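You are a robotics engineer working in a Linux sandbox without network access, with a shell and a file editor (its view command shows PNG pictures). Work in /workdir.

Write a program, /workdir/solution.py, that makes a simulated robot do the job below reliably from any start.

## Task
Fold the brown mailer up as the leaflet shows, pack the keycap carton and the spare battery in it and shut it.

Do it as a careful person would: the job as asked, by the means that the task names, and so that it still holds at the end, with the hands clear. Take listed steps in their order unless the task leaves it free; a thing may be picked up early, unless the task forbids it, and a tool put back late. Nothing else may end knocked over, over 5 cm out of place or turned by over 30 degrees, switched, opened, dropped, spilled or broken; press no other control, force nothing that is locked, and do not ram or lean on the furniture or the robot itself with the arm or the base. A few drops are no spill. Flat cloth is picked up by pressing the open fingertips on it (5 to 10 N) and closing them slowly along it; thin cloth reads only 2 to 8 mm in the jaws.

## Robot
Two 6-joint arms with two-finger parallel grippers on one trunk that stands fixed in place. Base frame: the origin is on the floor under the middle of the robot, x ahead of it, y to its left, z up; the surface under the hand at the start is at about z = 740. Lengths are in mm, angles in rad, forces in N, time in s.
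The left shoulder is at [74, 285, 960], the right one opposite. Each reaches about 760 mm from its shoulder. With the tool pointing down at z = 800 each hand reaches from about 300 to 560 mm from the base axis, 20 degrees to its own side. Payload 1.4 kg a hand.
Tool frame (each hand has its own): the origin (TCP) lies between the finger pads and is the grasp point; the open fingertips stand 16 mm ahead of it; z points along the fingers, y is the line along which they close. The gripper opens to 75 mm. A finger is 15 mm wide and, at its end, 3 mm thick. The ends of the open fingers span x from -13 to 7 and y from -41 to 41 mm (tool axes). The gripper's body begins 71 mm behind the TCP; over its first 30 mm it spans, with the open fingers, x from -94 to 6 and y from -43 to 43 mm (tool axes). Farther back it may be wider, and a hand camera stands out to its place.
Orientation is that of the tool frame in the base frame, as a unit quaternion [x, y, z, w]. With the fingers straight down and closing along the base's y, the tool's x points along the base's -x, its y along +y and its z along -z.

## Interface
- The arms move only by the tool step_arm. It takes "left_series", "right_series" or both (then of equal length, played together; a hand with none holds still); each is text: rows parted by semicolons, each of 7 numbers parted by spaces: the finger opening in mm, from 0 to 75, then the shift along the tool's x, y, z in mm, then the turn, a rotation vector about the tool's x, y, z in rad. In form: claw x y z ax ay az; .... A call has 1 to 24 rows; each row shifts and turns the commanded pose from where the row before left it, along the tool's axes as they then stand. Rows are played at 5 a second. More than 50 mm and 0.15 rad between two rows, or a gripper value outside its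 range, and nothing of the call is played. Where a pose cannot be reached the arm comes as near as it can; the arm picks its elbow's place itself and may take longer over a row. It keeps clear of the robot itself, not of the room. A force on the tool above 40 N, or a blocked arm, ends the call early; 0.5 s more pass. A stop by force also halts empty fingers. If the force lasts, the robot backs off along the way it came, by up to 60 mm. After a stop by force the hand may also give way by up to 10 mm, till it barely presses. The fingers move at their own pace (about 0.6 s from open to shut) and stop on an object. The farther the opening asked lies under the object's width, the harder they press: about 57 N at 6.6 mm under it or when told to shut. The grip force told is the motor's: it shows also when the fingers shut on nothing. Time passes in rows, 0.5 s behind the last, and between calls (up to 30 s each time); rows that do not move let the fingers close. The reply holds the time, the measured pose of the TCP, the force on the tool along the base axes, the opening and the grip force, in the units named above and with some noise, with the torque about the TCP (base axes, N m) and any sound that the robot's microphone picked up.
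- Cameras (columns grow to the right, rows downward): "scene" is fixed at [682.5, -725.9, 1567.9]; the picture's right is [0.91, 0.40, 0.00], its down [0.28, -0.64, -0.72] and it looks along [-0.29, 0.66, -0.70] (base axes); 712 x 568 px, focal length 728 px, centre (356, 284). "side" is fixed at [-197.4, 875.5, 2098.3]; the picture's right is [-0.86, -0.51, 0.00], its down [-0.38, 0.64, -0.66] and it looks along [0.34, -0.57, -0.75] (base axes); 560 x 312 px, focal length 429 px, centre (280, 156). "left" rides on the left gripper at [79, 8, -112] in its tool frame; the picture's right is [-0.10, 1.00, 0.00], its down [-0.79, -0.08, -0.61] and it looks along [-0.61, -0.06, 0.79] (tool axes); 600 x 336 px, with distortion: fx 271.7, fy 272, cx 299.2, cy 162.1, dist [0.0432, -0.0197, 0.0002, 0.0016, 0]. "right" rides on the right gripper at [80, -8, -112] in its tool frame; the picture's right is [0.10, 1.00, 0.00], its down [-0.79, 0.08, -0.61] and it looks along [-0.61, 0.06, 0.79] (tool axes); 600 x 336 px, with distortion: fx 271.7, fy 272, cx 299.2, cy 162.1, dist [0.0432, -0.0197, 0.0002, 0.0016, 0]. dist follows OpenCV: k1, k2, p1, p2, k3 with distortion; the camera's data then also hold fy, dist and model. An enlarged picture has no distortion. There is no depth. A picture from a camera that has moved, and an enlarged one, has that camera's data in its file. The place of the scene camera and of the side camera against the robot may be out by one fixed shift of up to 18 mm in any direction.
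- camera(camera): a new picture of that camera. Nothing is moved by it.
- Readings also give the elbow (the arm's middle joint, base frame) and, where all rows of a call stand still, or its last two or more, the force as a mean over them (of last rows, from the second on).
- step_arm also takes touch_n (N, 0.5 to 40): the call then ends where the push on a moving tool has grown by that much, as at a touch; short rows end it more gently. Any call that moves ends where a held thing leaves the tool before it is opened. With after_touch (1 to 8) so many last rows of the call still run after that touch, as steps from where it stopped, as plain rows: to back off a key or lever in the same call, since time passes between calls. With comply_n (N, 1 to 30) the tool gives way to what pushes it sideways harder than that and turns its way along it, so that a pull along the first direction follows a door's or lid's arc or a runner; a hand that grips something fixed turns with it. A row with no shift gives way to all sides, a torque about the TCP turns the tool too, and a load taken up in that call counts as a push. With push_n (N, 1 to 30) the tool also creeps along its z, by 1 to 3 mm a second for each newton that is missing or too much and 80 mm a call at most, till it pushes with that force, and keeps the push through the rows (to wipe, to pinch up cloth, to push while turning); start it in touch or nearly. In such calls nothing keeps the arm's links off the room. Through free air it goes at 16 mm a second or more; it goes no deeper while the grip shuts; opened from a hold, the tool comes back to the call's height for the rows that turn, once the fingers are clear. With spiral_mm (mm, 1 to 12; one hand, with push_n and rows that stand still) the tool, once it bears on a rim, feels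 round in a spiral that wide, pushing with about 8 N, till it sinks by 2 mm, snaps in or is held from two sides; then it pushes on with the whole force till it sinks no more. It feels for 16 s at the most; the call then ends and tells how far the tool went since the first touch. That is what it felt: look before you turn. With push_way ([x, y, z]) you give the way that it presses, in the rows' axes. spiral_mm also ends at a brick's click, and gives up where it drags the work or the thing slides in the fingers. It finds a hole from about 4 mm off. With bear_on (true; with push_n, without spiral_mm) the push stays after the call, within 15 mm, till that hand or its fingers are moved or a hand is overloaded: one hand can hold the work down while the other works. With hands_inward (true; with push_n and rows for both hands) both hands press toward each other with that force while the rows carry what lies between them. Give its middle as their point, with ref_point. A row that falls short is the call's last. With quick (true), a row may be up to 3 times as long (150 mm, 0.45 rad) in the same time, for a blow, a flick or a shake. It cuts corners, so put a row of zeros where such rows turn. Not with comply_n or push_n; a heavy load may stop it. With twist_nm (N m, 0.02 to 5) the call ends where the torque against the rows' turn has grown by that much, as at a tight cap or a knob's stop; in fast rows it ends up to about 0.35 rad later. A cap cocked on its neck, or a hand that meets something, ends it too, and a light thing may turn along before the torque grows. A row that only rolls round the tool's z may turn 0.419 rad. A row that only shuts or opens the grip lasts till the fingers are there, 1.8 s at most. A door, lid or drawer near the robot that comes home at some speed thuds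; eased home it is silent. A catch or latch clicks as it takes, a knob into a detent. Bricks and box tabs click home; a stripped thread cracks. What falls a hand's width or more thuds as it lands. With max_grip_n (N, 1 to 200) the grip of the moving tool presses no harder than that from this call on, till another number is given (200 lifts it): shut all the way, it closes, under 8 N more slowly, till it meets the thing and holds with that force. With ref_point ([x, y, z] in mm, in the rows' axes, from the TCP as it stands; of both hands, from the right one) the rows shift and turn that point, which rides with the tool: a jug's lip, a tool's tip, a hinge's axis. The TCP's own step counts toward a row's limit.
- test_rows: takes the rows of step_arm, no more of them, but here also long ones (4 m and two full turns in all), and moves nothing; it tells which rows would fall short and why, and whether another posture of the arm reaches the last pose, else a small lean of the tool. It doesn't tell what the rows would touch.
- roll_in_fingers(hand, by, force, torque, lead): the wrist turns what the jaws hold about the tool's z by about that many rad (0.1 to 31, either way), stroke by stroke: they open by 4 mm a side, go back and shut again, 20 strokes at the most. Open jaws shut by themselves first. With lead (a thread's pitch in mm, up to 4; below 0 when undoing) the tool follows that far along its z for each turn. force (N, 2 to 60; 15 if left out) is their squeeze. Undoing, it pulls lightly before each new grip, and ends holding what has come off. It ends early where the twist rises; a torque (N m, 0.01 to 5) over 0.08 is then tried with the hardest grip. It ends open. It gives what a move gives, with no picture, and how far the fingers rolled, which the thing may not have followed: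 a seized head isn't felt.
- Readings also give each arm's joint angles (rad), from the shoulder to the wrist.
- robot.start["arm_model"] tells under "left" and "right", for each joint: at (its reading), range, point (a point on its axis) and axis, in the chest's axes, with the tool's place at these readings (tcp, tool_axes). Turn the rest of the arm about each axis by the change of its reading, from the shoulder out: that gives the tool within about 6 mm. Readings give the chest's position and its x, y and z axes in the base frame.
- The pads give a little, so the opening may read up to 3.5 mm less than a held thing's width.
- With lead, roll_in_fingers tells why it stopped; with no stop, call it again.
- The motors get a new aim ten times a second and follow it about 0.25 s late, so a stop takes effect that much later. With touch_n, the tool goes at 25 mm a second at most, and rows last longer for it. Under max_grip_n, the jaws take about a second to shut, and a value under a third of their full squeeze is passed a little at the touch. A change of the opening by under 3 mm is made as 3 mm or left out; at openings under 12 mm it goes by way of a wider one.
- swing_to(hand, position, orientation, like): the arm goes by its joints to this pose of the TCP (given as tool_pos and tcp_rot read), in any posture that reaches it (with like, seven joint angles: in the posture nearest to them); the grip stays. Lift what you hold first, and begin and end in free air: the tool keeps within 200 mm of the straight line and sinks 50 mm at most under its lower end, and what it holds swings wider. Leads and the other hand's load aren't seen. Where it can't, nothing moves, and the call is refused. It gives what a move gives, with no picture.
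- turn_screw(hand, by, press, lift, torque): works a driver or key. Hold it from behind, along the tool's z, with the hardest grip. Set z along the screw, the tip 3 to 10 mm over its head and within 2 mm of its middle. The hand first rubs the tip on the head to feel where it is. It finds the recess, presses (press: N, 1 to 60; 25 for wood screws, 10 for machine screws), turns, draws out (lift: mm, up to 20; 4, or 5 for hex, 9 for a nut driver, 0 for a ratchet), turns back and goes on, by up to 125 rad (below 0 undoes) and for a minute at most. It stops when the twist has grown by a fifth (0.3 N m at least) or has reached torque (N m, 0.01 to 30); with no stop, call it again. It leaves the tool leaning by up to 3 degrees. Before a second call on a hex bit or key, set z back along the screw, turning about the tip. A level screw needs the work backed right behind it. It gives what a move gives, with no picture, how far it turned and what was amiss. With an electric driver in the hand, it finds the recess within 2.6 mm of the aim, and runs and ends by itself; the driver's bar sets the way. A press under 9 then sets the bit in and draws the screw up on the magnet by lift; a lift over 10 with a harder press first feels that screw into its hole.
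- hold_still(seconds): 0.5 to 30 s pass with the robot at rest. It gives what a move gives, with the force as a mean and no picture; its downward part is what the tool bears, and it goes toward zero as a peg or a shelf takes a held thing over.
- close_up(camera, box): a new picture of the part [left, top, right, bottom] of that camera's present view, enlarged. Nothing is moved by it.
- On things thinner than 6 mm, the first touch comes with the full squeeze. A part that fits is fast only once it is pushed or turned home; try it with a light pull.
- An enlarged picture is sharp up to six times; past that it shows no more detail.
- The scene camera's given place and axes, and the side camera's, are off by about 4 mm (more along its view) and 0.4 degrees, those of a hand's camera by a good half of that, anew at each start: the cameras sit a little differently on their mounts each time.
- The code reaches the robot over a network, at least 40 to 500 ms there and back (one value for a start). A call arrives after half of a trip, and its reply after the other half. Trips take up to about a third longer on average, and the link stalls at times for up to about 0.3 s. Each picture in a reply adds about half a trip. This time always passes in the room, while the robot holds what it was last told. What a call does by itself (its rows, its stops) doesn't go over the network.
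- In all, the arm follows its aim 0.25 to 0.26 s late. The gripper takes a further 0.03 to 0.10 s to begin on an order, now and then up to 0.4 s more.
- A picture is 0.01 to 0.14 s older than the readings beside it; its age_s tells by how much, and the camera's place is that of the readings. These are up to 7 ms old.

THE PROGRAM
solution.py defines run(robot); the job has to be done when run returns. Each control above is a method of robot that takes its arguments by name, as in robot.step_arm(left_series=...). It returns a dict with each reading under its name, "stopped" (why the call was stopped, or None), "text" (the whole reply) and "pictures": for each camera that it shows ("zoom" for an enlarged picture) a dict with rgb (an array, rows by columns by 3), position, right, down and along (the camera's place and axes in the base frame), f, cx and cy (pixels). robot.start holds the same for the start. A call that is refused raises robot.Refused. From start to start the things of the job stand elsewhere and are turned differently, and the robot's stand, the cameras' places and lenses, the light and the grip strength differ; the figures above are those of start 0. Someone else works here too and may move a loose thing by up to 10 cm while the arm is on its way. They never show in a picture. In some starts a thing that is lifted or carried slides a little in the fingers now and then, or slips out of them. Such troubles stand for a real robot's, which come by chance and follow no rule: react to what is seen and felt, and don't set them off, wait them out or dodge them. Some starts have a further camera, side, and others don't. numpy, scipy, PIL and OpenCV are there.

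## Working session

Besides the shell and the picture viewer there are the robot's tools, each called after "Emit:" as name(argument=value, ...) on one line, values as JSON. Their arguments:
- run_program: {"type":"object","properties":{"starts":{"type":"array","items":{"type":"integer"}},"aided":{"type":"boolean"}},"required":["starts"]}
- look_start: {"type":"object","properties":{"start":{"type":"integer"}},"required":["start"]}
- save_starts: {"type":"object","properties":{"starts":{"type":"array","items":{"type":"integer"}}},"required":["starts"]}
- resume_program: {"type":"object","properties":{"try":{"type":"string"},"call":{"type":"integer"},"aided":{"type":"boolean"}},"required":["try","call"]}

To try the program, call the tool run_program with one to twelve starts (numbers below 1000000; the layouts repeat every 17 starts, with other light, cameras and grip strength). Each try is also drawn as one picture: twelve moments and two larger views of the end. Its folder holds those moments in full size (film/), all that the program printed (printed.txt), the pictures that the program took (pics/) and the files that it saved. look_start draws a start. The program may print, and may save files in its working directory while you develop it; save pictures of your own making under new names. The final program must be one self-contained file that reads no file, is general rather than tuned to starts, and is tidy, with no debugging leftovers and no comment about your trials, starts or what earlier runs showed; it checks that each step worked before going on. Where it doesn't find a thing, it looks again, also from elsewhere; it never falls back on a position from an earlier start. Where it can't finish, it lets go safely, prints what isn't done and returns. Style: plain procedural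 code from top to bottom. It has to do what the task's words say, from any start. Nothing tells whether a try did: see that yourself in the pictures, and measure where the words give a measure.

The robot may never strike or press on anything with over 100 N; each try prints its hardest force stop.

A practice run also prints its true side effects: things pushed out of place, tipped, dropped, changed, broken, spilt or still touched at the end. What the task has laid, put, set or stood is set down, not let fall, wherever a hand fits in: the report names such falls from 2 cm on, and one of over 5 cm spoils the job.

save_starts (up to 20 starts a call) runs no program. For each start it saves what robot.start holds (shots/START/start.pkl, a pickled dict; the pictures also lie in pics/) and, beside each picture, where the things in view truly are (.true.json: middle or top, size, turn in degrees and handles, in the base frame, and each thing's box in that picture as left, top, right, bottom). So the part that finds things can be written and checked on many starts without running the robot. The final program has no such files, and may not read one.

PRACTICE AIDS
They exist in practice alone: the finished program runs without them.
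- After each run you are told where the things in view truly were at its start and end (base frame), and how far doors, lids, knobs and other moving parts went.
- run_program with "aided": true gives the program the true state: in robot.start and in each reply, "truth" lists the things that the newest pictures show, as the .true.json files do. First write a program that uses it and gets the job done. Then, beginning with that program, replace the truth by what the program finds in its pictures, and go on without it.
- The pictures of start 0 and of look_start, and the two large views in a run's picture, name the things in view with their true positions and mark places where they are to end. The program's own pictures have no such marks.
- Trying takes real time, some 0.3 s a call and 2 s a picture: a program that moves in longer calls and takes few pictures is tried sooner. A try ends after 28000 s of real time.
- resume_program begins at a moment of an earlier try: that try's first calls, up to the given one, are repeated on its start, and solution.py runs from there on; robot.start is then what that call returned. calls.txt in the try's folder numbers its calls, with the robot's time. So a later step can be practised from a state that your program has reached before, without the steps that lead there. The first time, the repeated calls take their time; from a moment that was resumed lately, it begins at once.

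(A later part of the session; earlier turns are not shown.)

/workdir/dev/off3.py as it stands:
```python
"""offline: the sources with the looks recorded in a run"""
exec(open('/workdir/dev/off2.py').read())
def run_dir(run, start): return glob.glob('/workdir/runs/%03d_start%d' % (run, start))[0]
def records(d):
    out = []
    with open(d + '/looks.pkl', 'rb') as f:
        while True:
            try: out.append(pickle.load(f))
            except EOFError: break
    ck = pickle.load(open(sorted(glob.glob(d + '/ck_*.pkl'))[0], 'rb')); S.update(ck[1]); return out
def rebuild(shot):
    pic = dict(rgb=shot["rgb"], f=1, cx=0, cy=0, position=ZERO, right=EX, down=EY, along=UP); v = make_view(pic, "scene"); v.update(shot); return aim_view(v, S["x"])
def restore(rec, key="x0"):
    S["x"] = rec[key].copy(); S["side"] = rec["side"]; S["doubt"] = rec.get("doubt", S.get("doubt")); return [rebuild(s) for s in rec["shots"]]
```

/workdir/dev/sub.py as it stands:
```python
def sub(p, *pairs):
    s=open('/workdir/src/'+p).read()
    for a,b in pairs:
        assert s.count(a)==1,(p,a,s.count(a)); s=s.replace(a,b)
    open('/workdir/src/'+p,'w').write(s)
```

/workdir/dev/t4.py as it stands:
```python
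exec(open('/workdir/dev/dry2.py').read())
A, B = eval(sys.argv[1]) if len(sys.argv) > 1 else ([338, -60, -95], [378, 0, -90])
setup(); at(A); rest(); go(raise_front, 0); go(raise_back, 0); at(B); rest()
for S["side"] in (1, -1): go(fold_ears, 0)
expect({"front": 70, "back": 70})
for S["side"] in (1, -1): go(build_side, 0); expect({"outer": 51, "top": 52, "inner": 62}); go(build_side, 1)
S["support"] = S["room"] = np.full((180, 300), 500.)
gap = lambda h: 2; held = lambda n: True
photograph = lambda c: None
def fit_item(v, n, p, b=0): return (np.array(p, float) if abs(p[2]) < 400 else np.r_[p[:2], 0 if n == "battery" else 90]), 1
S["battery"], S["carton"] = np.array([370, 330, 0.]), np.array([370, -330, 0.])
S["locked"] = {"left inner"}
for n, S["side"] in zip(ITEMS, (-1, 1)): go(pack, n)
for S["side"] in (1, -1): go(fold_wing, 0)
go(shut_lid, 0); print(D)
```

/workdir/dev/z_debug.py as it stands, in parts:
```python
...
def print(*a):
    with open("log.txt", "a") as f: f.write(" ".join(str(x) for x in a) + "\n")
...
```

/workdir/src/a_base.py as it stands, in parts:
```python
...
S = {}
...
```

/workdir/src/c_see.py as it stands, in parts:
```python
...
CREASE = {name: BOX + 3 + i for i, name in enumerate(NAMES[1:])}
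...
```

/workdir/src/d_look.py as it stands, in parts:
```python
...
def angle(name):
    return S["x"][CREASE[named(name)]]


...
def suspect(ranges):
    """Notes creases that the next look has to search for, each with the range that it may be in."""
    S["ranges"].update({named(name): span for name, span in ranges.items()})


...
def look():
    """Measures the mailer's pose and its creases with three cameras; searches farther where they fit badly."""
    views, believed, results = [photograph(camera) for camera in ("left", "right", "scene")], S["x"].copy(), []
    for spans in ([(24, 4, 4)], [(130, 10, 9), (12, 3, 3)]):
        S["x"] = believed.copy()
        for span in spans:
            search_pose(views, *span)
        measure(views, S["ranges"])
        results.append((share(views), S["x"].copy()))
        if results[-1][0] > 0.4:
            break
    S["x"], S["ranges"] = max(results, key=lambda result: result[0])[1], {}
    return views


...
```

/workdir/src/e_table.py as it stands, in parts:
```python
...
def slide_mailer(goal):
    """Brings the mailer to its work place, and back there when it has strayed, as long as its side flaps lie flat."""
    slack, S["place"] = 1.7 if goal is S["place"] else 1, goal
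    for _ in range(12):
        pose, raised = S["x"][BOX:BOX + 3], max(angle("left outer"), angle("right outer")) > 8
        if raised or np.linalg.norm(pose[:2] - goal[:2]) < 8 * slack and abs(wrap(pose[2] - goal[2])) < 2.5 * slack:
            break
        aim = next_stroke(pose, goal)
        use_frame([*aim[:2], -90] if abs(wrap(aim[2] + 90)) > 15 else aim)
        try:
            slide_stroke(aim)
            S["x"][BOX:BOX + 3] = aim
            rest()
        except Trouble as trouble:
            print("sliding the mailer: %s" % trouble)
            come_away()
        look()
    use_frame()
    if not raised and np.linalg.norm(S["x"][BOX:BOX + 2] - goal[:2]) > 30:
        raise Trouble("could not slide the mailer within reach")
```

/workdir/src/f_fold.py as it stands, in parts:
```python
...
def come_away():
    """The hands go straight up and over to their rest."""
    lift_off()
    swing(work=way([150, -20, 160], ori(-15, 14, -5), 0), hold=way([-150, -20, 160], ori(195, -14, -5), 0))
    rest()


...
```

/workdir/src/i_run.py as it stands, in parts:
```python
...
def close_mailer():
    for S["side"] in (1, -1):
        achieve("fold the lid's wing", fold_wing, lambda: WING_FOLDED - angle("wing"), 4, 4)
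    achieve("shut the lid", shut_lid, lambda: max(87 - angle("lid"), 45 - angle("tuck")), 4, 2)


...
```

View /workdir/pics/v.png

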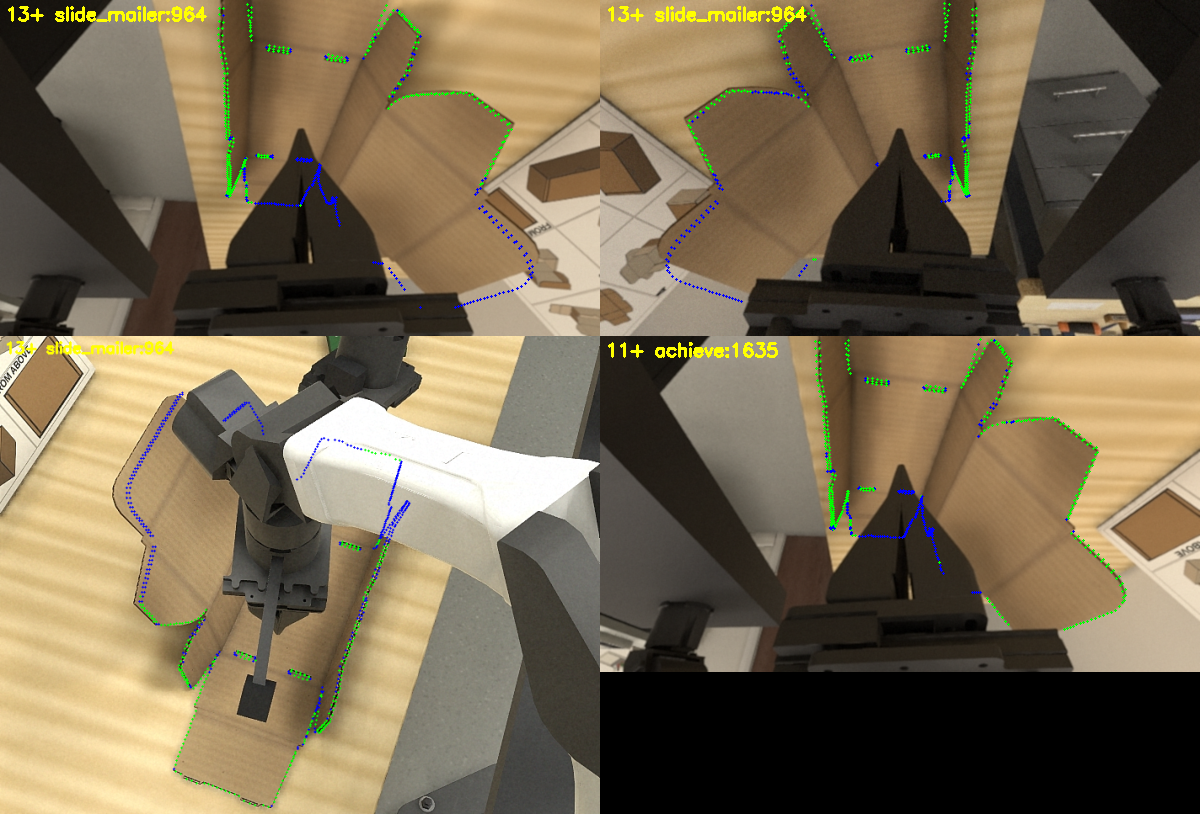

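```bash
cd /workdir; cat > /tmp/t.py <<'E'
exec(open('/workdir/dev/off3.py').read())
R = records(run_dir(85, 2))
for i in (11, 12, 13, 14):
    r = R[i]; print(i, r["ranges"].keys(), {n: (round(r["x0"][CREASE[n]],1), round(r["x"][CREASE[n]],1), r["angles"].get(n)) for n in ("back", "lid", "tuck", "front")})
E
python3 /tmp/t.py
```

```text
11 dict_keys(['front', 'back', 'lid', 'left back ear', 'right back ear']) {'back': (np.float64(82.0), np.float64(83.2), None), 'lid': (np.float64(-20.0), np.float64(-23.1), -22.2), 'tuck': (np.float64(-0.0), np.float64(-0.1), None), 'front': (np.float64(74.4), np.float64(75.0), None)}
12 dict_keys([]) {'back': (np.float64(83.2), np.float64(78.0), None), 'lid': (np.float64(-23.1), np.float64(-15.9), -22.0), 'tuck': (np.float64(-0.1), np.float64(-0.0), None), 'front': (np.float64(75.0), np.float64(74.7), None)}
13 dict_keys([]) {'back': (np.float64(78.0), np.float64(75.1), None), 'lid': (np.float64(-15.9), np.float64(-13.9), None), 'tuck': (np.float64(-0.0), np.float64(0.3), None), 'front': (np.float64(74.7), np.float64(74.9), None)}
14 dict_keys(['front', 'back', 'lid', 'right front ear', 'right back ear']) {'back': (np.float64(75.1), np.float64(66.6), None), 'lid': (np.float64(-13.9), np.float64(-23.9), None), 'tuck': (np.float64(0.3), np.float64(0.1), None), 'front': (np.float64(74.9), np.float64(72.8), None)}
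```

```bash
cd /workdir; cat > /tmp/e.py <<'E'
exec(open('dev/sub.py').read())
sub('e_table.py', ('''            come_away()
        look()
''', '''            come_away()
        suspect({name: (angle(name) - 18, angle(name) + 9) for name in ("front", "back", "lid") if abs(angle(name)) > 8})
        look()
'''))
sub('d_look.py', ('''    S["x"], S["ranges"] = max(results, key=lambda result: result[0])[1], {}
''', '''    (S["match"], S["x"]), S["ranges"] = max(results, key=lambda result: result[0]), {}
'''))
sub('i_run.py', ('''45 - angle("tuck")), 4, 2)''', '''45 - angle("tuck"), 100 * (0.15 - S["match"])), 4, 2)'''))
E
python3 /tmp/e.py; python3 dev/t4.py 2>&1 | grep -i "trouble\|error" | head; bash dev/mk.sh 'FIX=0'
```

```text
1862 solution.py
```

Emit:
run_program(starts=[18,20,21,22,23,25,27,30,31,33], aided=true)

```text
start 18: the program ran to its end; ended at 835 s after 434 calls; force stops 2, the hardest at 40 N; side effects: none; picture: runs/090_start18/film.png
truly, at the start (base frame, mm): brown mailer middle [420.0, -156.0, 741.0], turned -156.0 degrees; keycap carton middle [379.0, -470.0, 748.0], turned -143.0 degrees; brown mailer inside top [422.0, -160.0, 743.0], turned -156.0 degrees; spare battery middle [287.0, 200.0, 749.0], turned -117.0 degrees; brown mailer right back ear middle [355.0, -277.0, 741.0], turned to 0.0 degrees (shut 90.0, open 0.0); brown mailer right lid wing middle [398.0, -350.0, 741.0], turned to 0.0 degrees (shut 90.0, open 0.0); brown mailer right wall top middle [280.0, -219.0, 741.0], turned to 0.0 degrees (shut 90.0, open 0.0); brown mailer right outer wall middle [311.0, -205.0, 741.0], turned to -0.0 degrees (shut 90.0, open 0.0); brown mailer right inner wall middle [250.0, -233.0, 741.0], turned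 to 0.0 degrees (shut 90.0, open 0.0); brown mailer back wall middle [455.0, -234.0, 741.0], turned to -0.0 degrees (shut 90.0, open 0.0); brown mailer right front ear middle [287.0, -125.0, 741.0], turned to -0.0 degrees (shut 90.0, open 0.0); brown mailer lid middle [488.0, -309.0, 741.0], turned to -0.0 degrees (shut 90.0, open 0.0); brown mailer front wall middle [385.0, -80.0, 741.0], turned to 0.0 degrees (shut 90.0, open 0.0); brown mailer tuck flap middle [521.0, -381.0, 741.0], turned to -0.0 degrees (shut 90.0, open 0.0); brown mailer left front ear middle [485.0, -36.0, 741.0], turned to -0.0 degrees (shut 90.0, open 0.0); brown mailer left lid wing middle [579.0, -269.0, 741.0], turned to 0.0 degrees (shut 90.0, open 0.0)
truly, at the end (base frame, mm): brown mailer middle [377.0, -2.0, 741.0], turned -93.0 degrees; keycap carton middle [381.0, -19.0, 751.0], turned -92.0 degrees; brown mailer inside top [381.0, -2.0, 743.0], turned -93.0 degrees; spare battery middle [381.0, 51.0, 752.0], turned 178.0 degrees; brown mailer left wall top middle [381.0, 83.0, 803.0], turned to 86.2 degrees (shut 90.0, open 0.0); brown mailer right wall top middle [373.0, -87.0, 803.0], turned to 86.0 degrees (shut 90.0, open 0.0); brown mailer left lid wing middle [381.0, 74.0, 778.0], turned to 91.4 degrees (shut 90.0, open 0.0); brown mailer right lid wing middle [374.0, -79.0, 778.0], turned to 90.3 degrees (shut 90.0, open 0.0); brown mailer left outer wall middle [381.0, 86.0, 772.0], turned to 89.6 degrees (shut 90.0, open 0.0); brown mailer left inner wall middle [380.0, 79.0, 773.0], turned to 93.2 degrees (shut 90.0, open 0.0); brown mailer left front ear middle [350.0, 84.0, 771.0], turned to 89.5 degrees (shut 90.0, open 0.0); brown mailer right outer wall middle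 [373.0, -91.0, 772.0], turned to 89.6 degrees (shut 90.0, open 0.0); brown mailer right inner wall middle [373.0, -84.0, 773.0], turned to 93.3 degrees (shut 90.0, open 0.0); brown mailer right front ear middle [342.0, -86.0, 771.0], turned to 89.5 degrees (shut 90.0, open 0.0); brown mailer right back ear middle [402.0, -89.0, 770.0], turned to 89.5 degrees (shut 90.0, open 0.0); brown mailer left back ear middle [410.0, 81.0, 770.0], turned to 89.5 degrees (shut 90.0, open 0.0)
truly, parts that move: brown mailer right back ear turns from 90 (shut) to 0 (open) degrees: 0 at the start, -22.8 to 153.2 on the way, 89.5 at the end; brown mailer right lid wing turns from 90 (shut) to 0 (open) degrees: 0 at the start, -0.1 to 157.3 on the way, 90.3 at the end; brown mailer right wall top turns from 90 (shut) to 0 (open) degrees: 0 at the start, -0.6 to 93.4 on the way, 86 at the end; brown mailer right outer wall turns from 90 (shut) to 0 (open) degrees: -0 at the start, -0 to 90.5 on the way, 89.6 at the end; brown mailer right inner wall turns from 90 (shut) to 0 (open) degrees: 0 at the start, 0 to 111.7 on the way, 93.3 at the end; brown mailer back wall turns from 90 (shut) to 0 (open) degrees: -0 at the start, -0 to 144.7 on the way, 91.2 at the end; brown mailer right front ear turns from 90 (shut) to 0 (open) degrees: -0 at the start, -27.9 to 161.5 on the way, 89.5 at the end; brown mailer lid turns from 90 (shut) to 0 (open) degrees: -0 at the start, -41.8 to 91.4 on the way, 91.4 at the end

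start 20: the program ran to its end; ended at 322 s after 169 calls; force stops 0; side effects: none; picture: runs/090_start20/film.png
truly, at the start (base frame, mm): brown mailer middle [421.0, -114.0, 741.0], turned -165.0 degrees; keycap carton middle [299.0, -404.0, 748.0], turned 76.0 degrees; brown mailer inside top [422.0, -118.0, 743.0], turned -165.0 degrees; spare battery middle [291.0, 126.0, 749.0], turned 150.0 degrees; brown mailer right back ear middle [337.0, -222.0, 741.0], turned to 0.0 degrees (shut 90.0, open 0.0); brown mailer right lid wing middle [367.0, -302.0, 741.0], turned to 0.0 degrees (shut 90.0, open 0.0); brown mailer right outer wall middle [306.0, -144.0, 741.0], turned to -0.0 degrees (shut 90.0, open 0.0); brown mailer right wall top middle [273.0, -153.0, 741.0], turned to 0.0 degrees (shut 90.0, open 0.0); brown mailer right inner wall middle [241.0, -161.0, 741.0], turned to 0.0 degrees (shut 90.0, open 0.0); brown mailer right front ear middle [295.0, -61.0, 741.0], turned to -0.0 degrees (shut 90.0, open 0.0); brown mailer back wall middle [442.0, -196.0, 741.0], turned to -0.0 degrees (shut 90.0, open 0.0); brown mailer lid middle [463.0, -276.0, 741.0], turned to -0.0 degrees (shut 90.0, open 0.0); brown mailer front wall middle [400.0, -33.0, 741.0], turned to 0.0 degrees (shut 90.0, open 0.0); brown mailer tuck flap middle [483.0, -353.0, 741.0], turned to -0.0 degrees (shut 90.0, open 0.0); brown mailer left back ear middle [547.0, -167.0, 741.0], turned to 0.0 degrees (shut 90.0, open 0.0); brown mailer left front ear middle [505.0, -6.0, 741.0], turned to -0.0 degrees (shut 90.0, open 0.0)
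truly, at the end (base frame, mm): brown mailer middle [343.0, -57.0, 742.0], turned -96.0 degrees; keycap carton middle [299.0, -404.0, 748.0], turned 76.0 degrees; brown mailer inside top [347.0, -58.0, 743.0], turned -96.0 degrees; spare battery middle [383.0, 329.0, 749.0], turned -180.0 degrees; brown mailer left outer wall middle [356.0, 61.0, 742.0], turned to 0.1 degrees (shut 90.0, open 0.0); brown mailer left wall top middle [360.0, 94.0, 742.0], turned to -0.1 degrees (shut 90.0, open 0.0); brown mailer right outer wall middle [329.0, -176.0, 742.0], turned to 0.3 degrees (shut 90.0, open 0.0); brown mailer right wall top middle [326.0, -209.0, 742.0], turned to -0.1 degrees (shut 90.0, open 0.0); brown mailer left front ear middle [272.0, 60.0, 742.0], turned to 0.2 degrees (shut 90.0, open 0.0); brown mailer left inner wall middle [363.0, 127.0, 742.0], turned to 0.1 degrees (shut 90.0, open 0.0); brown mailer right front ear middle [248.0, -156.0, 742.0], turned to 0.4 degrees (shut 90.0, open 0.0); brown mailer right inner wall middle [322.0, -242.0, 742.0], turned to 0.1 degrees (shut 90.0, open 0.0); brown mailer left back ear middle [437.0, 41.0, 742.0], turned to 0.2 degrees (shut 90.0, open 0.0); brown mailer right back ear middle [413.0, -175.0, 742.0], turned to 0.2 degrees (shut 90.0, open 0.0); brown mailer front wall middle [259.0, -48.0, 742.0], turned to 0.0 degrees (shut 90.0, open 0.0); brown mailer back wall middle [427.0, -67.0, 742.0], turned to 0.0 degrees (shut 90.0, open 0.0)
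truly, parts that move: brown mailer right back ear turns from 90 (shut) to 0 (open) degrees: 0 at the start, 0 to 0.2 on the way, 0.2 at the end; brown mailer right lid wing turns from 90 (shut) to 0 (open) degrees: 0 at the start, -0.1 to 0.2 on the way, 0.1 at the end; brown mailer right outer wall turns from 90 (shut) to 0 (open) degrees: -0 at the start, -0.1 to 0.4 on the way, 0.3 at the end; brown mailer right wall top turns from 90 (shut) to 0 (open) degrees: 0 at the start, -0.2 to 0 on the way, -0.1 at the end; brown mailer right inner wall turns from 90 (shut) to 0 (open) degrees: 0 at the start, 0 to 0.2 on the way, 0.1 at the end; brown mailer right front ear turns from 90 (shut) to 0 (open) degrees: -0 at the start, -0 to 0.5 on the way, 0.4 at the end; brown mailer back wall turns from 90 (shut) to 0 (open) degrees: -0 at the start, -0.1 to 0.1 on the way, 0 at the end; brown mailer lid turns from 90 (shut) to 0 (open) degrees: -0 at the start, -0 to 0.1 on the way, -0 at the end

start 21: the program ran to its end; ended at 869 s after 506 calls; force stops 0; side effects: none; picture: runs/090_start21/film.png
truly, at the start (base frame, mm): brown mailer middle [448.0, 54.0, 741.0], turned -148.0 degrees; keycap carton middle [401.0, -377.0, 748.0], turned 19.0 degrees; brown mailer inside top [451.0, 51.0, 743.0], turned -148.0 degrees; spare battery middle [323.0, 326.0, 749.0], turned -125.0 degrees; brown mailer right front ear middle [312.0, 66.0, 741.0], turned to -0.0 degrees (shut 90.0, open 0.0); brown mailer right inner wall middle [291.0, -45.0, 741.0], turned to 0.0 degrees (shut 90.0, open 0.0); brown mailer right wall top middle [319.0, -28.0, 741.0], turned to 0.0 degrees (shut 90.0, open 0.0); brown mailer front wall middle [404.0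, 125.0, 741.0], turned to 0.0 degrees (shut 90.0, open 0.0); brown mailer right back ear middle [401.0, -74.0, 741.0], turned to 0.0 degrees (shut 90.0, open 0.0); brown mailer right outer wall middle [348.0, -9.0, 741.0], turned to -0.0 degrees (shut 90.0, open 0.0); brown mailer right lid wing middle [454.0, -141.0, 741.0], turned to 0.0 degrees (shut 90.0, open 0.0); brown mailer left front ear middle [496.0, 182.0, 741.0], turned to -0.0 degrees (shut 90.0, open 0.0); brown mailer back wall middle [494.0, -17.0, 741.0], turned to -0.0 degrees (shut 90.0, open 0.0); brown mailer lid middle [538.0, -88.0, 741.0], turned to -0.0 degrees (shut 90.0, open 0.0); brown mailer left outer wall middle [549.0, 118.0, 741.0], turned to -0.0 degrees (shut 90.0, open 0.0); brown mailer tuck flap middle [580.0, -154.0, 741.0], turned to -0.0 degrees (shut 90.0, open 0.0)
truly, at the end (base frame, mm): brown mailer middle [383.0, -4.0, 741.0], turned -87.0 degrees; keycap carton middle [384.0, -19.0, 751.0], turned 92.0 degrees; brown mailer inside top [387.0, -4.0, 743.0], turned -87.0 degrees; spare battery middle [382.0, 49.0, 752.0], turned -178.0 degrees; brown mailer right wall top middle [387.0, -89.0, 803.0], turned to 85.0 degrees (shut 90.0, open 0.0); brown mailer left wall top middle [378.0, 81.0, 802.0], turned to 92.1 degrees (shut 90.0, open 0.0); brown mailer right lid wing middle [388.0, -81.0, 778.0], turned to 89.8 degrees (shut 90.0, open 0.0); brown mailer left lid wing middle [380.0, 73.0, 778.0], turned to 90.9 degrees (shut 90.0, open 0.0); brown mailer right outer wall middle [387.0, -93.0, 772.0], turned to 89.6 degrees (shut 90.0, open 0.0); brown mailer right front ear middle [356.0, -91.0, 771.0], turned to 89.5 degrees (shut 90.0, open 0.0); brown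 mailer right inner wall middle [387.0, -85.0, 773.0], turned to 94.3 degrees (shut 90.0, open 0.0); brown mailer left outer wall middle [378.0, 84.0, 772.0], turned to 89.6 degrees (shut 90.0, open 0.0); brown mailer left front ear middle [348.0, 79.0, 771.0], turned to 89.5 degrees (shut 90.0, open 0.0); brown mailer left inner wall middle [378.0, 77.0, 772.0], turned to 87.2 degrees (shut 90.0, open 0.0); brown mailer right back ear middle [417.0, -88.0, 770.0], turned to 89.5 degrees (shut 90.0, open 0.0); brown mailer left back ear middle [408.0, 82.0, 770.0], turned to 89.5 degrees (shut 90.0, open 0.0)
truly, parts that move: brown mailer right front ear turns from 90 (shut) to 0 (open) degrees: -0 at the start, -27.2 to 164.5 on the way, 89.5 at the end; brown mailer right inner wall turns from 90 (shut) to 0 (open) degrees: 0 at the start, 0 to 112.3 on the way, 94.3 at the end; brown mailer right wall top turns from 90 (shut) to 0 (open) degrees: 0 at the start, -0.2 to 92.8 on the way, 85 at the end; brown mailer front wall turns from 90 (shut) to 0 (open) degrees: 0 at the start, 0 to 146.2 on the way, 89.4 at the end; brown mailer right back ear turns from 90 (shut) to 0 (open) degrees: 0 at the start, -24.5 to 155.3 on the way, 89.5 at the end; brown mailer right outer wall turns from 90 (shut) to 0 (open) degrees: -0 at the start, -0.1 to 90.5 on the way, 89.6 at the end; brown mailer right lid wing turns from 90 (shut) to 0 (open) degrees: 0 at the start, -0.2 to 157.8 on the way, 89.8 at the end; brown mailer left front ear turns from 90 (shut) to 0 (open) degrees: -0 at the start, -27.2 to 164.9 on the way, 89.5 at the end

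start 22: the program ran to its end; ended at 928 s after 501 calls; force stops 2, the hardest at 40 N; side effects: none; picture: runs/090_start22/film.png
truly, at the start (base frame, mm): brown mailer middle [495.0, 5.0, 741.0], turned 118.0 degrees; keycap carton middle [457.0, -424.0, 748.0], turned -98.0 degrees; brown mailer inside top [491.0, 3.0, 743.0], turned 118.0 degrees; spare battery middle [529.0, 231.0, 749.0], turned -106.0 degrees; test card middle [130.0, 590.0, 850.0], turned 3.0 degrees; brown mailer tuck flap middle [277.0, -111.0, 741.0], turned to -0.0 degrees (shut 90.0, open 0.0); brown mailer lid middle [347.0, -74.0, 741.0], turned to -0.0 degrees (shut 90.0, open 0.0); brown mailer left lid wing middle [394.0, -162.0, 741.0], turned to 0.0 degrees (shut 90.0, open 0.0); brown mailer right lid wing middle [300.0, 14.0, 741.0], turned to 0.0 degrees (shut 90.0, open 0.0); brown mailer back wall middle [420.0, -35.0, 741.0], turned to -0.0 degrees (shut 90.0, open 0.0); brown mailer left back ear middle [473.0, -130.0, 741.0], turned to 0.0 degrees (shut 90.0, open 0.0); brown mailer right back ear middle [370.0, 62.0, 741.0], turned to 0.0 degrees (shut 90.0, open 0.0); brown mailer left outer wall middle [551.0, -100.0, 741.0], turned to -0.0 degrees (shut 90.0, open 0.0); brown mailer left wall top middle [567.0, -129.0, 741.0], turned to 0.0 degrees (shut 90.0, open 0.0); brown mailer right inner wall middle [407.0, 169.0, 741.0], turned to 0.0 degrees (shut 90.0, open 0.0); pass stamp middle [0.0, 690.0, 889.0], turned 0.0 degrees
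truly, at the end (base frame, mm): brown mailer middle [468.0, -17.0, 795.0], turned -122.0 degrees; keycap carton middle [457.0, -424.0, 748.0], turned -98.0 degrees; brown mailer inside top [470.0, -18.0, 791.0], turned -122.0 degrees; spare battery middle [523.0, 192.0, 749.0], turned -106.0 degrees; brown mailer right front ear middle [444.0, -103.0, 828.0], turned to 89.5 degrees (shut 90.0, open 0.0); brown mailer right outer wall middle [446.0, -108.0, 798.0], turned to 89.6 degrees (shut 90.0, open 0.0); brown mailer right inner wall middle [451.0, -103.0, 798.0], turned to 93.1 degrees (shut 90.0, open 0.0); brown mailer front wall middle [489.0, -31.0, 852.0], turned to 90.3 degrees (shut 90.0, open 0.0); brown mailer right back ear middle [449.0, -106.0, 768.0], turned to 89.5 degrees (shut 90.0, open 0.0); brown mailer right wall top middle [474.0, -122.0, 801.0], turned to 86.3 degrees (shut 90.0, open 0.0); brown mailer back wall middle [498.0, -36.0, 745.0], turned to 90.7 degrees (shut 90.0, open 0.0); brown mailer left front ear middle [536.0, 41.0, 828.0], turned to 89.5 degrees (shut 90.0, open 0.0); brown mailer left inner wall middle [538.0, 35.0, 798.0], turned to 91.1 degrees (shut 90.0, open 0.0); brown mailer left outer wall middle [541.0, 41.0, 798.0], turned to 89.5 degrees (shut 90.0, open 0.0); brown mailer right lid wing middle [515.0, -165.0, 746.0], turned to 0.6 degrees (shut 90.0, open 0.0); brown mailer left back ear middle [540.0, 38.0, 768.0], turned to 89.5 degrees (shut 90.0, open 0.0)
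truly, parts that move: brown mailer tuck flap turns from 90 (shut) to 0 (open) degrees: -0 at the start, -1.2 to 1.7 on the way, 1.7 at the end; brown mailer lid turns from 90 (shut) to 0 (open) degrees: -0 at the start, -42.2 to 14.3 on the way, -8.9 at the end; brown mailer left lid wing turns from 90 (shut) to 0 (open) degrees: 0 at the start, -1.5 to 21.2 on the way, 7.8 at the end; brown mailer right lid wing turns from 90 (shut) to 0 (open) degrees: 0 at the start, -0.1 to 8 on the way, 0.6 at the end; brown mailer back wall turns from 90 (shut) to 0 (open) degrees: -0 at the start, -0.1 to 145.1 on the way, 90.7 at the end; brown mailer left back ear turns from 90 (shut) to 0 (open) degrees: 0 at the start, -23.9 to 157.5 on the way, 89.5 at the end; brown mailer right back ear turns from 90 (shut) to 0 (open) degrees: 0 at the start, -23.9 to 155.5 on the way, 89.5 at the end; brown mailer left outer wall turns from 90 (shut) to 0 (open) degrees: -0 at the start, -0.2 to 90.4 on the way, 89.5 at the end

start 23: the program ran to its end; ended at 713 s after 386 calls; force stops 3, the hardest at 40 N; side effects: none; picture: runs/090_start23/film.png
truly, at the start (base frame, mm): brown mailer middle [442.0, -81.0, 741.0], turned -104.0 degrees; keycap carton middle [518.0, -314.0, 748.0], turned -151.0 degrees; brown mailer inside top [446.0, -82.0, 743.0], turned -104.0 degrees; spare battery middle [382.0, 221.0, 749.0], turned -62.0 degrees; brown mailer left front ear middle [388.0, 45.0, 741.0], turned to -0.0 degrees (shut 90.0, open 0.0); brown mailer left wall top middle [479.0, 68.0, 741.0], turned to 0.0 degrees (shut 90.0, open 0.0); brown mailer left inner wall middle [487.0, 100.0, 741.0], turned to 0.0 degrees (shut 90.0, open 0.0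); brown mailer left outer wall middle [471.0, 35.0, 741.0], turned to -0.0 degrees (shut 90.0, open 0.0); brown mailer front wall middle [360.0, -60.0, 741.0], turned to 0.0 degrees (shut 90.0, open 0.0); brown mailer left back ear middle [549.0, 5.0, 741.0], turned to 0.0 degrees (shut 90.0, open 0.0); brown mailer right front ear middle [335.0, -166.0, 741.0], turned to -0.0 degrees (shut 90.0, open 0.0); brown mailer back wall middle [524.0, -101.0, 741.0], turned to -0.0 degrees (shut 90.0, open 0.0); brown mailer right inner wall middle [397.0, -261.0, 741.0], turned to 0.0 degrees (shut 90.0, open 0.0); brown mailer right outer wall middle [413.0, -196.0, 741.0], turned to -0.0 degrees (shut 90.0, open 0.0); brown mailer left lid wing middle [629.0, -25.0, 741.0], turned to 0.0 degrees (shut 90.0, open 0.0); brown mailer right wall top middle [405.0, -229.0, 741.0], turned to 0.0 degrees (shut 90.0, open 0.0)
truly, at the end (base frame, mm): brown mailer middle [300.0, 91.0, 741.0], turned -105.0 degrees; keycap carton middle [300.0, -165.0, 748.0], turned -91.0 degrees; brown mailer inside top [303.0, 90.0, 743.0], turned -105.0 degrees; spare battery middle [329.0, 135.0, 752.0], turned -15.0 degrees; brown mailer right lid wing middle [347.0, -25.0, 851.0], turned to -1.5 degrees (shut 90.0, open 0.0); brown mailer right wall top middle [277.0, 8.0, 802.0], turned to 90.9 degrees (shut 90.0, open 0.0); brown mailer right outer wall middle [277.0, 5.0, 772.0], turned to 89.5 degrees (shut 90.0, open 0.0); brown mailer right back ear middle [307.0, 1.0, 771.0], turned to 89.5 degrees (shut 90.0, open 0.0); brown mailer right inner wall middle [278.0, 12.0, 772.0], turned to 88.4 degrees (shut 90.0, open 0.0); brown mailer right front ear middle [248.0, 16.0, 771.0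], turned to 89.5 degrees (shut 90.0, open 0.0); brown mailer lid middle [372.0, 71.0, 851.0], turned to -23.7 degrees (shut 90.0, open 0.0); brown mailer tuck flap middle [403.0, 63.0, 923.0], turned to -1.0 degrees (shut 90.0, open 0.0); brown mailer back wall middle [352.0, 77.0, 772.0], turned to 89.9 degrees (shut 90.0, open 0.0); brown mailer front wall middle [247.0, 105.0, 772.0], turned to 89.5 degrees (shut 90.0, open 0.0); brown mailer left wall top middle [322.0, 173.0, 803.0], turned to 90.4 degrees (shut 90.0, open 0.0); brown mailer left lid wing middle [398.0, 167.0, 851.0], turned to 0.1 degrees (shut 90.0, open 0.0)
truly, parts that move: brown mailer left front ear turns from 90 (shut) to 0 (open) degrees: -0 at the start, -22.7 to 163.8 on the way, 89.5 at the end; brown mailer left wall top turns from 90 (shut) to 0 (open) degrees: 0 at the start, -0.3 to 98.9 on the way, 90.4 at the end; brown mailer left inner wall turns from 90 (shut) to 0 (open) degrees: 0 at the start, -0.6 to 109.5 on the way, 89 at the end; brown mailer left outer wall turns from 90 (shut) to 0 (open) degrees: -0 at the start, -0.4 to 90.4 on the way, 89.5 at the end; brown mailer front wall turns from 90 (shut) to 0 (open) degrees: 0 at the start, 0 to 144.6 on the way, 89.5 at the end; brown mailer left back ear turns from 90 (shut) to 0 (open) degrees: 0 at the start, -27.9 to 157.9 on the way, 89.5 at the end; brown mailer right front ear turns from 90 (shut) to 0 (open) degrees: -0 at the start, -22.7 to 159.3 on the way, 89.5 at the end; brown mailer back wall turns from 90 (shut) to 0 (open) degrees: -0 at the start, -0 to 147.1 on the way, 89.9 at the end

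start 25: the program ran to its end; ended at 830 s after 410 calls; force stops 2, the hardest at 40 N; side effects: none; picture: runs/090_start25/film.png
truly, at the start (base frame, mm): brown mailer middle [402.0, -9.0, 741.0], turned -105.0 degrees; keycap carton middle [391.0, -317.0, 748.0], turned 59.0 degrees; brown mailer inside top [406.0, -10.0, 743.0], turned -105.0 degrees; spare battery middle [389.0, 332.0, 749.0], turned -72.0 degrees; brown mailer right front ear middle [294.0, -93.0, 741.0], turned to -0.0 degrees (shut 90.0, open 0.0); brown mailer left front ear middle [350.0, 117.0, 741.0], turned to -0.0 degrees (shut 90.0, open 0.0); brown mailer right outer wall middle [372.0, -124.0, 741.0], turned to -0.0 degrees (shut 90.0, open 0.0); brown mailer right wall top middle [363.0, -157.0, 741.0], turned to 0.0 degrees (shut 90.0, open 0.0); brown mailer right inner wall middle [355.0, -189.0, 741.0], turned to 0.0 degrees (shut 90.0, open 0.0); brown mailer left wall top middle [441.0, 139.0, 741.0], turned to 0.0 degrees (shut 90.0, open 0.0); brown mailer left inner wall middle [450.0, 171.0, 741.0], turned to 0.0 degrees (shut 90.0, open 0.0); brown mailer left outer wall middle [433.0, 106.0, 741.0], turned to -0.0 degrees (shut 90.0, open 0.0); brown mailer front wall middle [321.0, 13.0, 741.0], turned to 0.0 degrees (shut 90.0, open 0.0); brown mailer right back ear middle [455.0, -135.0, 741.0], turned to 0.0 degrees (shut 90.0, open 0.0); brown mailer left back ear middle [511.0, 75.0, 741.0], turned to 0.0 degrees (shut 90.0, open 0.0); brown mailer back wall middle [484.0, -30.0, 741.0], turned to -0.0 degrees (shut 90.0, open 0.0)
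truly, at the end (base frame, mm): brown mailer middle [373.0, 5.0, 741.0], turned -92.0 degrees; keycap carton middle [376.0, -17.0, 751.0], turned 87.0 degrees; brown mailer inside top [377.0, 5.0, 743.0], turned -92.0 degrees; spare battery middle [378.0, 54.0, 752.0], turned 0.0 degrees; brown mailer left wall top middle [377.0, 90.0, 803.0], turned to 87.3 degrees (shut 90.0, open 0.0); brown mailer right wall top middle [370.0, -80.0, 802.0], turned to 90.5 degrees (shut 90.0, open 0.0); brown mailer left lid wing middle [378.0, 82.0, 778.0], turned to 89.9 degrees (shut 90.0, open 0.0); brown mailer right lid wing middle [371.0, -71.0, 778.0], turned to 91.0 degrees (shut 90.0, open 0.0); brown mailer right outer wall middle [370.0, -83.0, 772.0], turned to 89.5 degrees (shut 90.0, open 0.0); brown mailer left outer wall middle [377.0, 94.0, 772.0], turned to 89.5 degrees (shut 90.0, open 0.0); brown mailer left front ear middle [346.0, 92.0, 771.0], turned to 89.5 degrees (shut 90.0, open 0.0); brown mailer left inner wall middle [377.0, 87.0, 773.0], turned to 92.1 degrees (shut 90.0, open 0.0); brown mailer right front ear middle [339.0, -78.0, 771.0], turned to 89.5 degrees (shut 90.0, open 0.0); brown mailer right inner wall middle [370.0, -76.0, 772.0], turned to 88.8 degrees (shut 90.0, open 0.0); brown mailer right back ear middle [399.0, -81.0, 770.0], turned to 89.5 degrees (shut 90.0, open 0.0); brown mailer left back ear middle [407.0, 89.0, 770.0], turned to 89.5 degrees (shut 90.0, open 0.0)
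truly, parts that move: brown mailer right front ear turns from 90 (shut) to 0 (open) degrees: -0 at the start, -27.9 to 167.9 on the way, 89.5 at the end; brown mailer left front ear turns from 90 (shut) to 0 (open) degrees: -0 at the start, -27.9 to 165.3 on the way, 89.5 at the end; brown mailer right outer wall turns from 90 (shut) to 0 (open) degrees: -0 at the start, -0.1 to 90.4 on the way, 89.5 at the end; brown mailer right wall top turns from 90 (shut) to 0 (open) degrees: 0 at the start, -0.3 to 95.5 on the way, 90.5 at the end; brown mailer right inner wall turns from 90 (shut) to 0 (open) degrees: 0 at the start, -0.1 to 110.9 on the way, 88.8 at the end; brown mailer left wall top turns from 90 (shut) to 0 (open) degrees: 0 at the start, -0.2 to 99 on the way, 87.3 at the end; brown mailer left inner wall turns from 90 (shut) to 0 (open) degrees: 0 at the start, 0 to 110.3 on the way, 92.1 at the end; brown mailer left outer wall turns from 90 (shut) to 0 (open) degrees: -0 at the start, -0.1 to 90.4 on the way, 89.5 at the end

start 27: the program ran to its end; ended at 455 s after 246 calls; force stops 1, the hardest at 40 N; side effects: none; picture: runs/090_start27/film.png
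truly, at the start (base frame, mm): brown mailer middle [520.0, 129.0, 741.0], turned 13.0 degrees; keycap carton middle [558.0, -89.0, 748.0], turned 154.0 degrees; brown mailer inside top [519.0, 133.0, 743.0], turned 13.0 degrees; spare battery middle [177.0, 440.0, 749.0], turned 56.0 degrees; brown mailer left lid wing middle [384.0, 270.0, 741.0], turned to 0.0 degrees (shut 90.0, open 0.0); brown mailer left back ear middle [395.0, 185.0, 741.0], turned to 0.0 degrees (shut 90.0, open 0.0); brown mailer left inner wall middle [339.0, 87.0, 741.0], turned to 0.0 degrees (shut 90.0, open 0.0); brown mailer left wall top middle [371.0, 94.0, 741.0], turned to 0.0 degrees (shut 90.0, open 0.0); brown mailer left outer wall middle [404.0, 102.0, 741.0], turned to -0.0 degrees (shut 90.0, open 0.0); brown mailer lid middle [481.0, 292.0, 741.0], turned to -0.0 degrees (shut 90.0, open 0.0); brown mailer tuck flap middle [463.0, 369.0, 741.0], turned to -0.0 degrees (shut 90.0, open 0.0); brown mailer back wall middle [500.0, 212.0, 741.0], turned to -0.0 degrees (shut 90.0, open 0.0); brown mailer left front ear middle [433.0, 23.0, 741.0], turned to -0.0 degrees (shut 90.0, open 0.0); brown mailer right lid wing middle [578.0, 315.0, 741.0], turned to 0.0 degrees (shut 90.0, open 0.0); brown mailer right back ear middle [606.0, 235.0, 741.0], turned to 0.0 degrees (shut 90.0, open 0.0); brown mailer front wall middle [539.0, 47.0, 741.0], turned to 0.0 degrees (shut 90.0, open 0.0)
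truly, at the end (base frame, mm): brown mailer middle [377.0, -15.0, 741.0], turned -93.0 degrees; keycap carton middle [635.0, -213.0, 748.0], turned 180.0 degrees; brown mailer inside top [381.0, -15.0, 743.0], turned -93.0 degrees; spare battery middle [177.0, 440.0, 749.0], turned 56.0 degrees; brown mailer right front ear middle [305.0, -120.0, 768.0], turned to -9.3 degrees (shut 90.0, open 0.0); brown mailer left front ear middle [315.0, 97.0, 768.0], turned to -9.3 degrees (shut 90.0, open 0.0); brown mailer right outer wall middle [372.0, -133.0, 741.0], turned to -0.9 degrees (shut 90.0, open 0.0); brown mailer left outer wall middle [383.0, 104.0, 742.0], turned to 0.0 degrees (shut 90.0, open 0.0); brown mailer right wall top middle [370.0, -167.0, 740.0], turned to -1.2 degrees (shut 90.0, open 0.0); brown mailer left wall top middle [385.0, 138.0, 742.0], turned to -0.0 degrees (shut 90.0, open 0.0); brown mailer left inner wall middle [386.0, 171.0, 742.0], turned to -0.0 degrees (shut 90.0, open 0.0); brown mailer right inner wall middle [368.0, -200.0, 739.0], turned to -1.2 degrees (shut 90.0, open 0.0); brown mailer front wall middle [313.0, -12.0, 770.0], turned to 70.4 degrees (shut 90.0, open 0.0); brown mailer right back ear middle [455.0, -127.0, 742.0], turned to 0.3 degrees (shut 90.0, open 0.0); brown mailer left back ear middle [466.0, 90.0, 742.0], turned to 0.4 degrees (shut 90.0, open 0.0); brown mailer back wall middle [462.0, -19.0, 742.0], turned to 0.0 degrees (shut 90.0, open 0.0)
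truly, parts that move: brown mailer left lid wing turns from 90 (shut) to 0 (open) degrees: 0 at the start, 0 to 0.8 on the way, 0.7 at the end; brown mailer left back ear turns from 90 (shut) to 0 (open) degrees: 0 at the start, 0 to 0.4 on the way, 0.4 at the end; brown mailer left inner wall turns from 90 (shut) to 0 (open) degrees: 0 at the start, 0 to 1.7 on the way, -0 at the end; brown mailer left wall top turns from 90 (shut) to 0 (open) degrees: 0 at the start, -0.2 to 0.6 on the way, -0 at the end; brown mailer left outer wall turns from 90 (shut) to 0 (open) degrees: -0 at the start, -7.7 to 0.5 on the way, 0 at the end; brown mailer lid turns from 90 (shut) to 0 (open) degrees: -0 at the start, -0.4 to 0.2 on the way, -0.1 at the end; brown mailer tuck flap turns from 90 (shut) to 0 (open) degrees: -0 at the start, -0.1 to 2.1 on the way, 0.4 at the end; brown mailer back wall turns from 90 (shut) to 0 (open) degrees: -0 at the start, -1.6 to 0.4 on the way, 0 at the end

start 30: the program ran to its end; ended at 786 s after 493 calls; force stops 3, the hardest at 40 N; side effects: none; picture: runs/090_start30/film.png
truly, at the start (base frame, mm): brown mailer middle [412.0, -75.0, 741.0], turned -77.0 degrees; keycap carton middle [502.0, -425.0, 748.0], turned 17.0 degrees; brown mailer inside top [416.0, -74.0, 743.0], turned -77.0 degrees; spare battery middle [402.0, 226.0, 749.0], turned 170.0 degrees; brown mailer left front ear middle [307.0, 12.0, 741.0], turned to -0.0 degrees (shut 90.0, open 0.0); brown mailer left wall top middle [378.0, 74.0, 741.0], turned to 0.0 degrees (shut 90.0, open 0.0); brown mailer left inner wall middle [370.0, 106.0, 741.0], turned to 0.0 degrees (shut 90.0, open 0.0); brown mailer left outer wall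 middle [385.0, 41.0, 741.0], turned to -0.0 degrees (shut 90.0, open 0.0); brown mailer front wall middle [330.0, -94.0, 741.0], turned to 0.0 degrees (shut 90.0, open 0.0); brown mailer left back ear middle [469.0, 50.0, 741.0], turned to 0.0 degrees (shut 90.0, open 0.0); brown mailer back wall middle [495.0, -56.0, 741.0], turned to -0.0 degrees (shut 90.0, open 0.0); brown mailer right front ear middle [356.0, -200.0, 741.0], turned to -0.0 degrees (shut 90.0, open 0.0); brown mailer left lid wing middle [553.0, 60.0, 741.0], turned to 0.0 degrees (shut 90.0, open 0.0); brown mailer right outer wall middle [439.0, -191.0, 741.0], turned to -0.0 degrees (shut 90.0, open 0.0); brown mailer lid middle [575.0, -37.0, 741.0], turned to -0.0 degrees (shut 90.0, open 0.0); brown mailer right back ear middle [518.0, -162.0, 741.0], turned to 0.0 degrees (shut 90.0, open 0.0)
truly, at the end (base frame, mm): brown mailer middle [382.0, -6.0, 741.0], turned -91.0 degrees; keycap carton middle [386.0, -27.0, 751.0], turned 88.0 degrees; brown mailer inside top [386.0, -6.0, 743.0], turned -91.0 degrees; spare battery middle [384.0, 43.0, 752.0], turned -178.0 degrees; brown mailer right wall top middle [381.0, -91.0, 803.0], turned to 89.4 degrees (shut 90.0, open 0.0); brown mailer left wall top middle [382.0, 79.0, 803.0], turned to 88.1 degrees (shut 90.0, open 0.0); brown mailer right lid wing middle [382.0, -83.0, 778.0], turned to 90.0 degrees (shut 90.0, open 0.0); brown mailer left lid wing middle [383.0, 71.0, 778.0], turned to 89.1 degrees (shut 90.0, open 0.0); brown mailer right outer wall middle [381.0, -95.0, 772.0], turned to 89.5 degrees (shut 90.0, open 0.0); brown mailer right inner wall middle [381.0, -88.0, 773.0], turned to 90.0 degrees (shut 90.0, open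 0.0); brown mailer left outer wall middle [382.0, 82.0, 772.0], turned to 89.5 degrees (shut 90.0, open 0.0); brown mailer left front ear middle [352.0, 79.0, 771.0], turned to 89.5 degrees (shut 90.0, open 0.0); brown mailer right front ear middle [350.0, -91.0, 771.0], turned to 89.5 degrees (shut 90.0, open 0.0); brown mailer left inner wall middle [382.0, 75.0, 773.0], turned to 91.3 degrees (shut 90.0, open 0.0); brown mailer right back ear middle [411.0, -92.0, 770.0], turned to 89.5 degrees (shut 90.0, open 0.0); brown mailer left back ear middle [412.0, 79.0, 770.0], turned to 89.5 degrees (shut 90.0, open 0.0)
truly, parts that move: brown mailer left front ear turns from 90 (shut) to 0 (open) degrees: -0 at the start, -22.1 to 162.8 on the way, 89.5 at the end; brown mailer left wall top turns from 90 (shut) to 0 (open) degrees: 0 at the start, -0.1 to 99 on the way, 88.1 at the end; brown mailer left inner wall turns from 90 (shut) to 0 (open) degrees: 0 at the start, 0 to 111.8 on the way, 91.3 at the end; brown mailer left outer wall turns from 90 (shut) to 0 (open) degrees: -0 at the start, -0 to 90.4 on the way, 89.5 at the end; brown mailer front wall turns from 90 (shut) to 0 (open) degrees: 0 at the start, 0 to 144.4 on the way, 89.4 at the end; brown mailer left back ear turns from 90 (shut) to 0 (open) degrees: 0 at the start, -27.8 to 155.7 on the way, 89.5 at the end; brown mailer back wall turns from 90 (shut) to 0 (open) degrees: -0 at the start, -0 to 146.4 on the way, 91 at the end; brown mailer right front ear turns from 90 (shut) to 0 (open) degrees: -0 at the start, -22.1 to 165.3 on the way, 89.5 at the end

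start 31: the program ran to its end; ended at 887 s after 581 calls; force stops 2, the hardest at 40 N; side effects: none; picture: runs/090_start31/film.png
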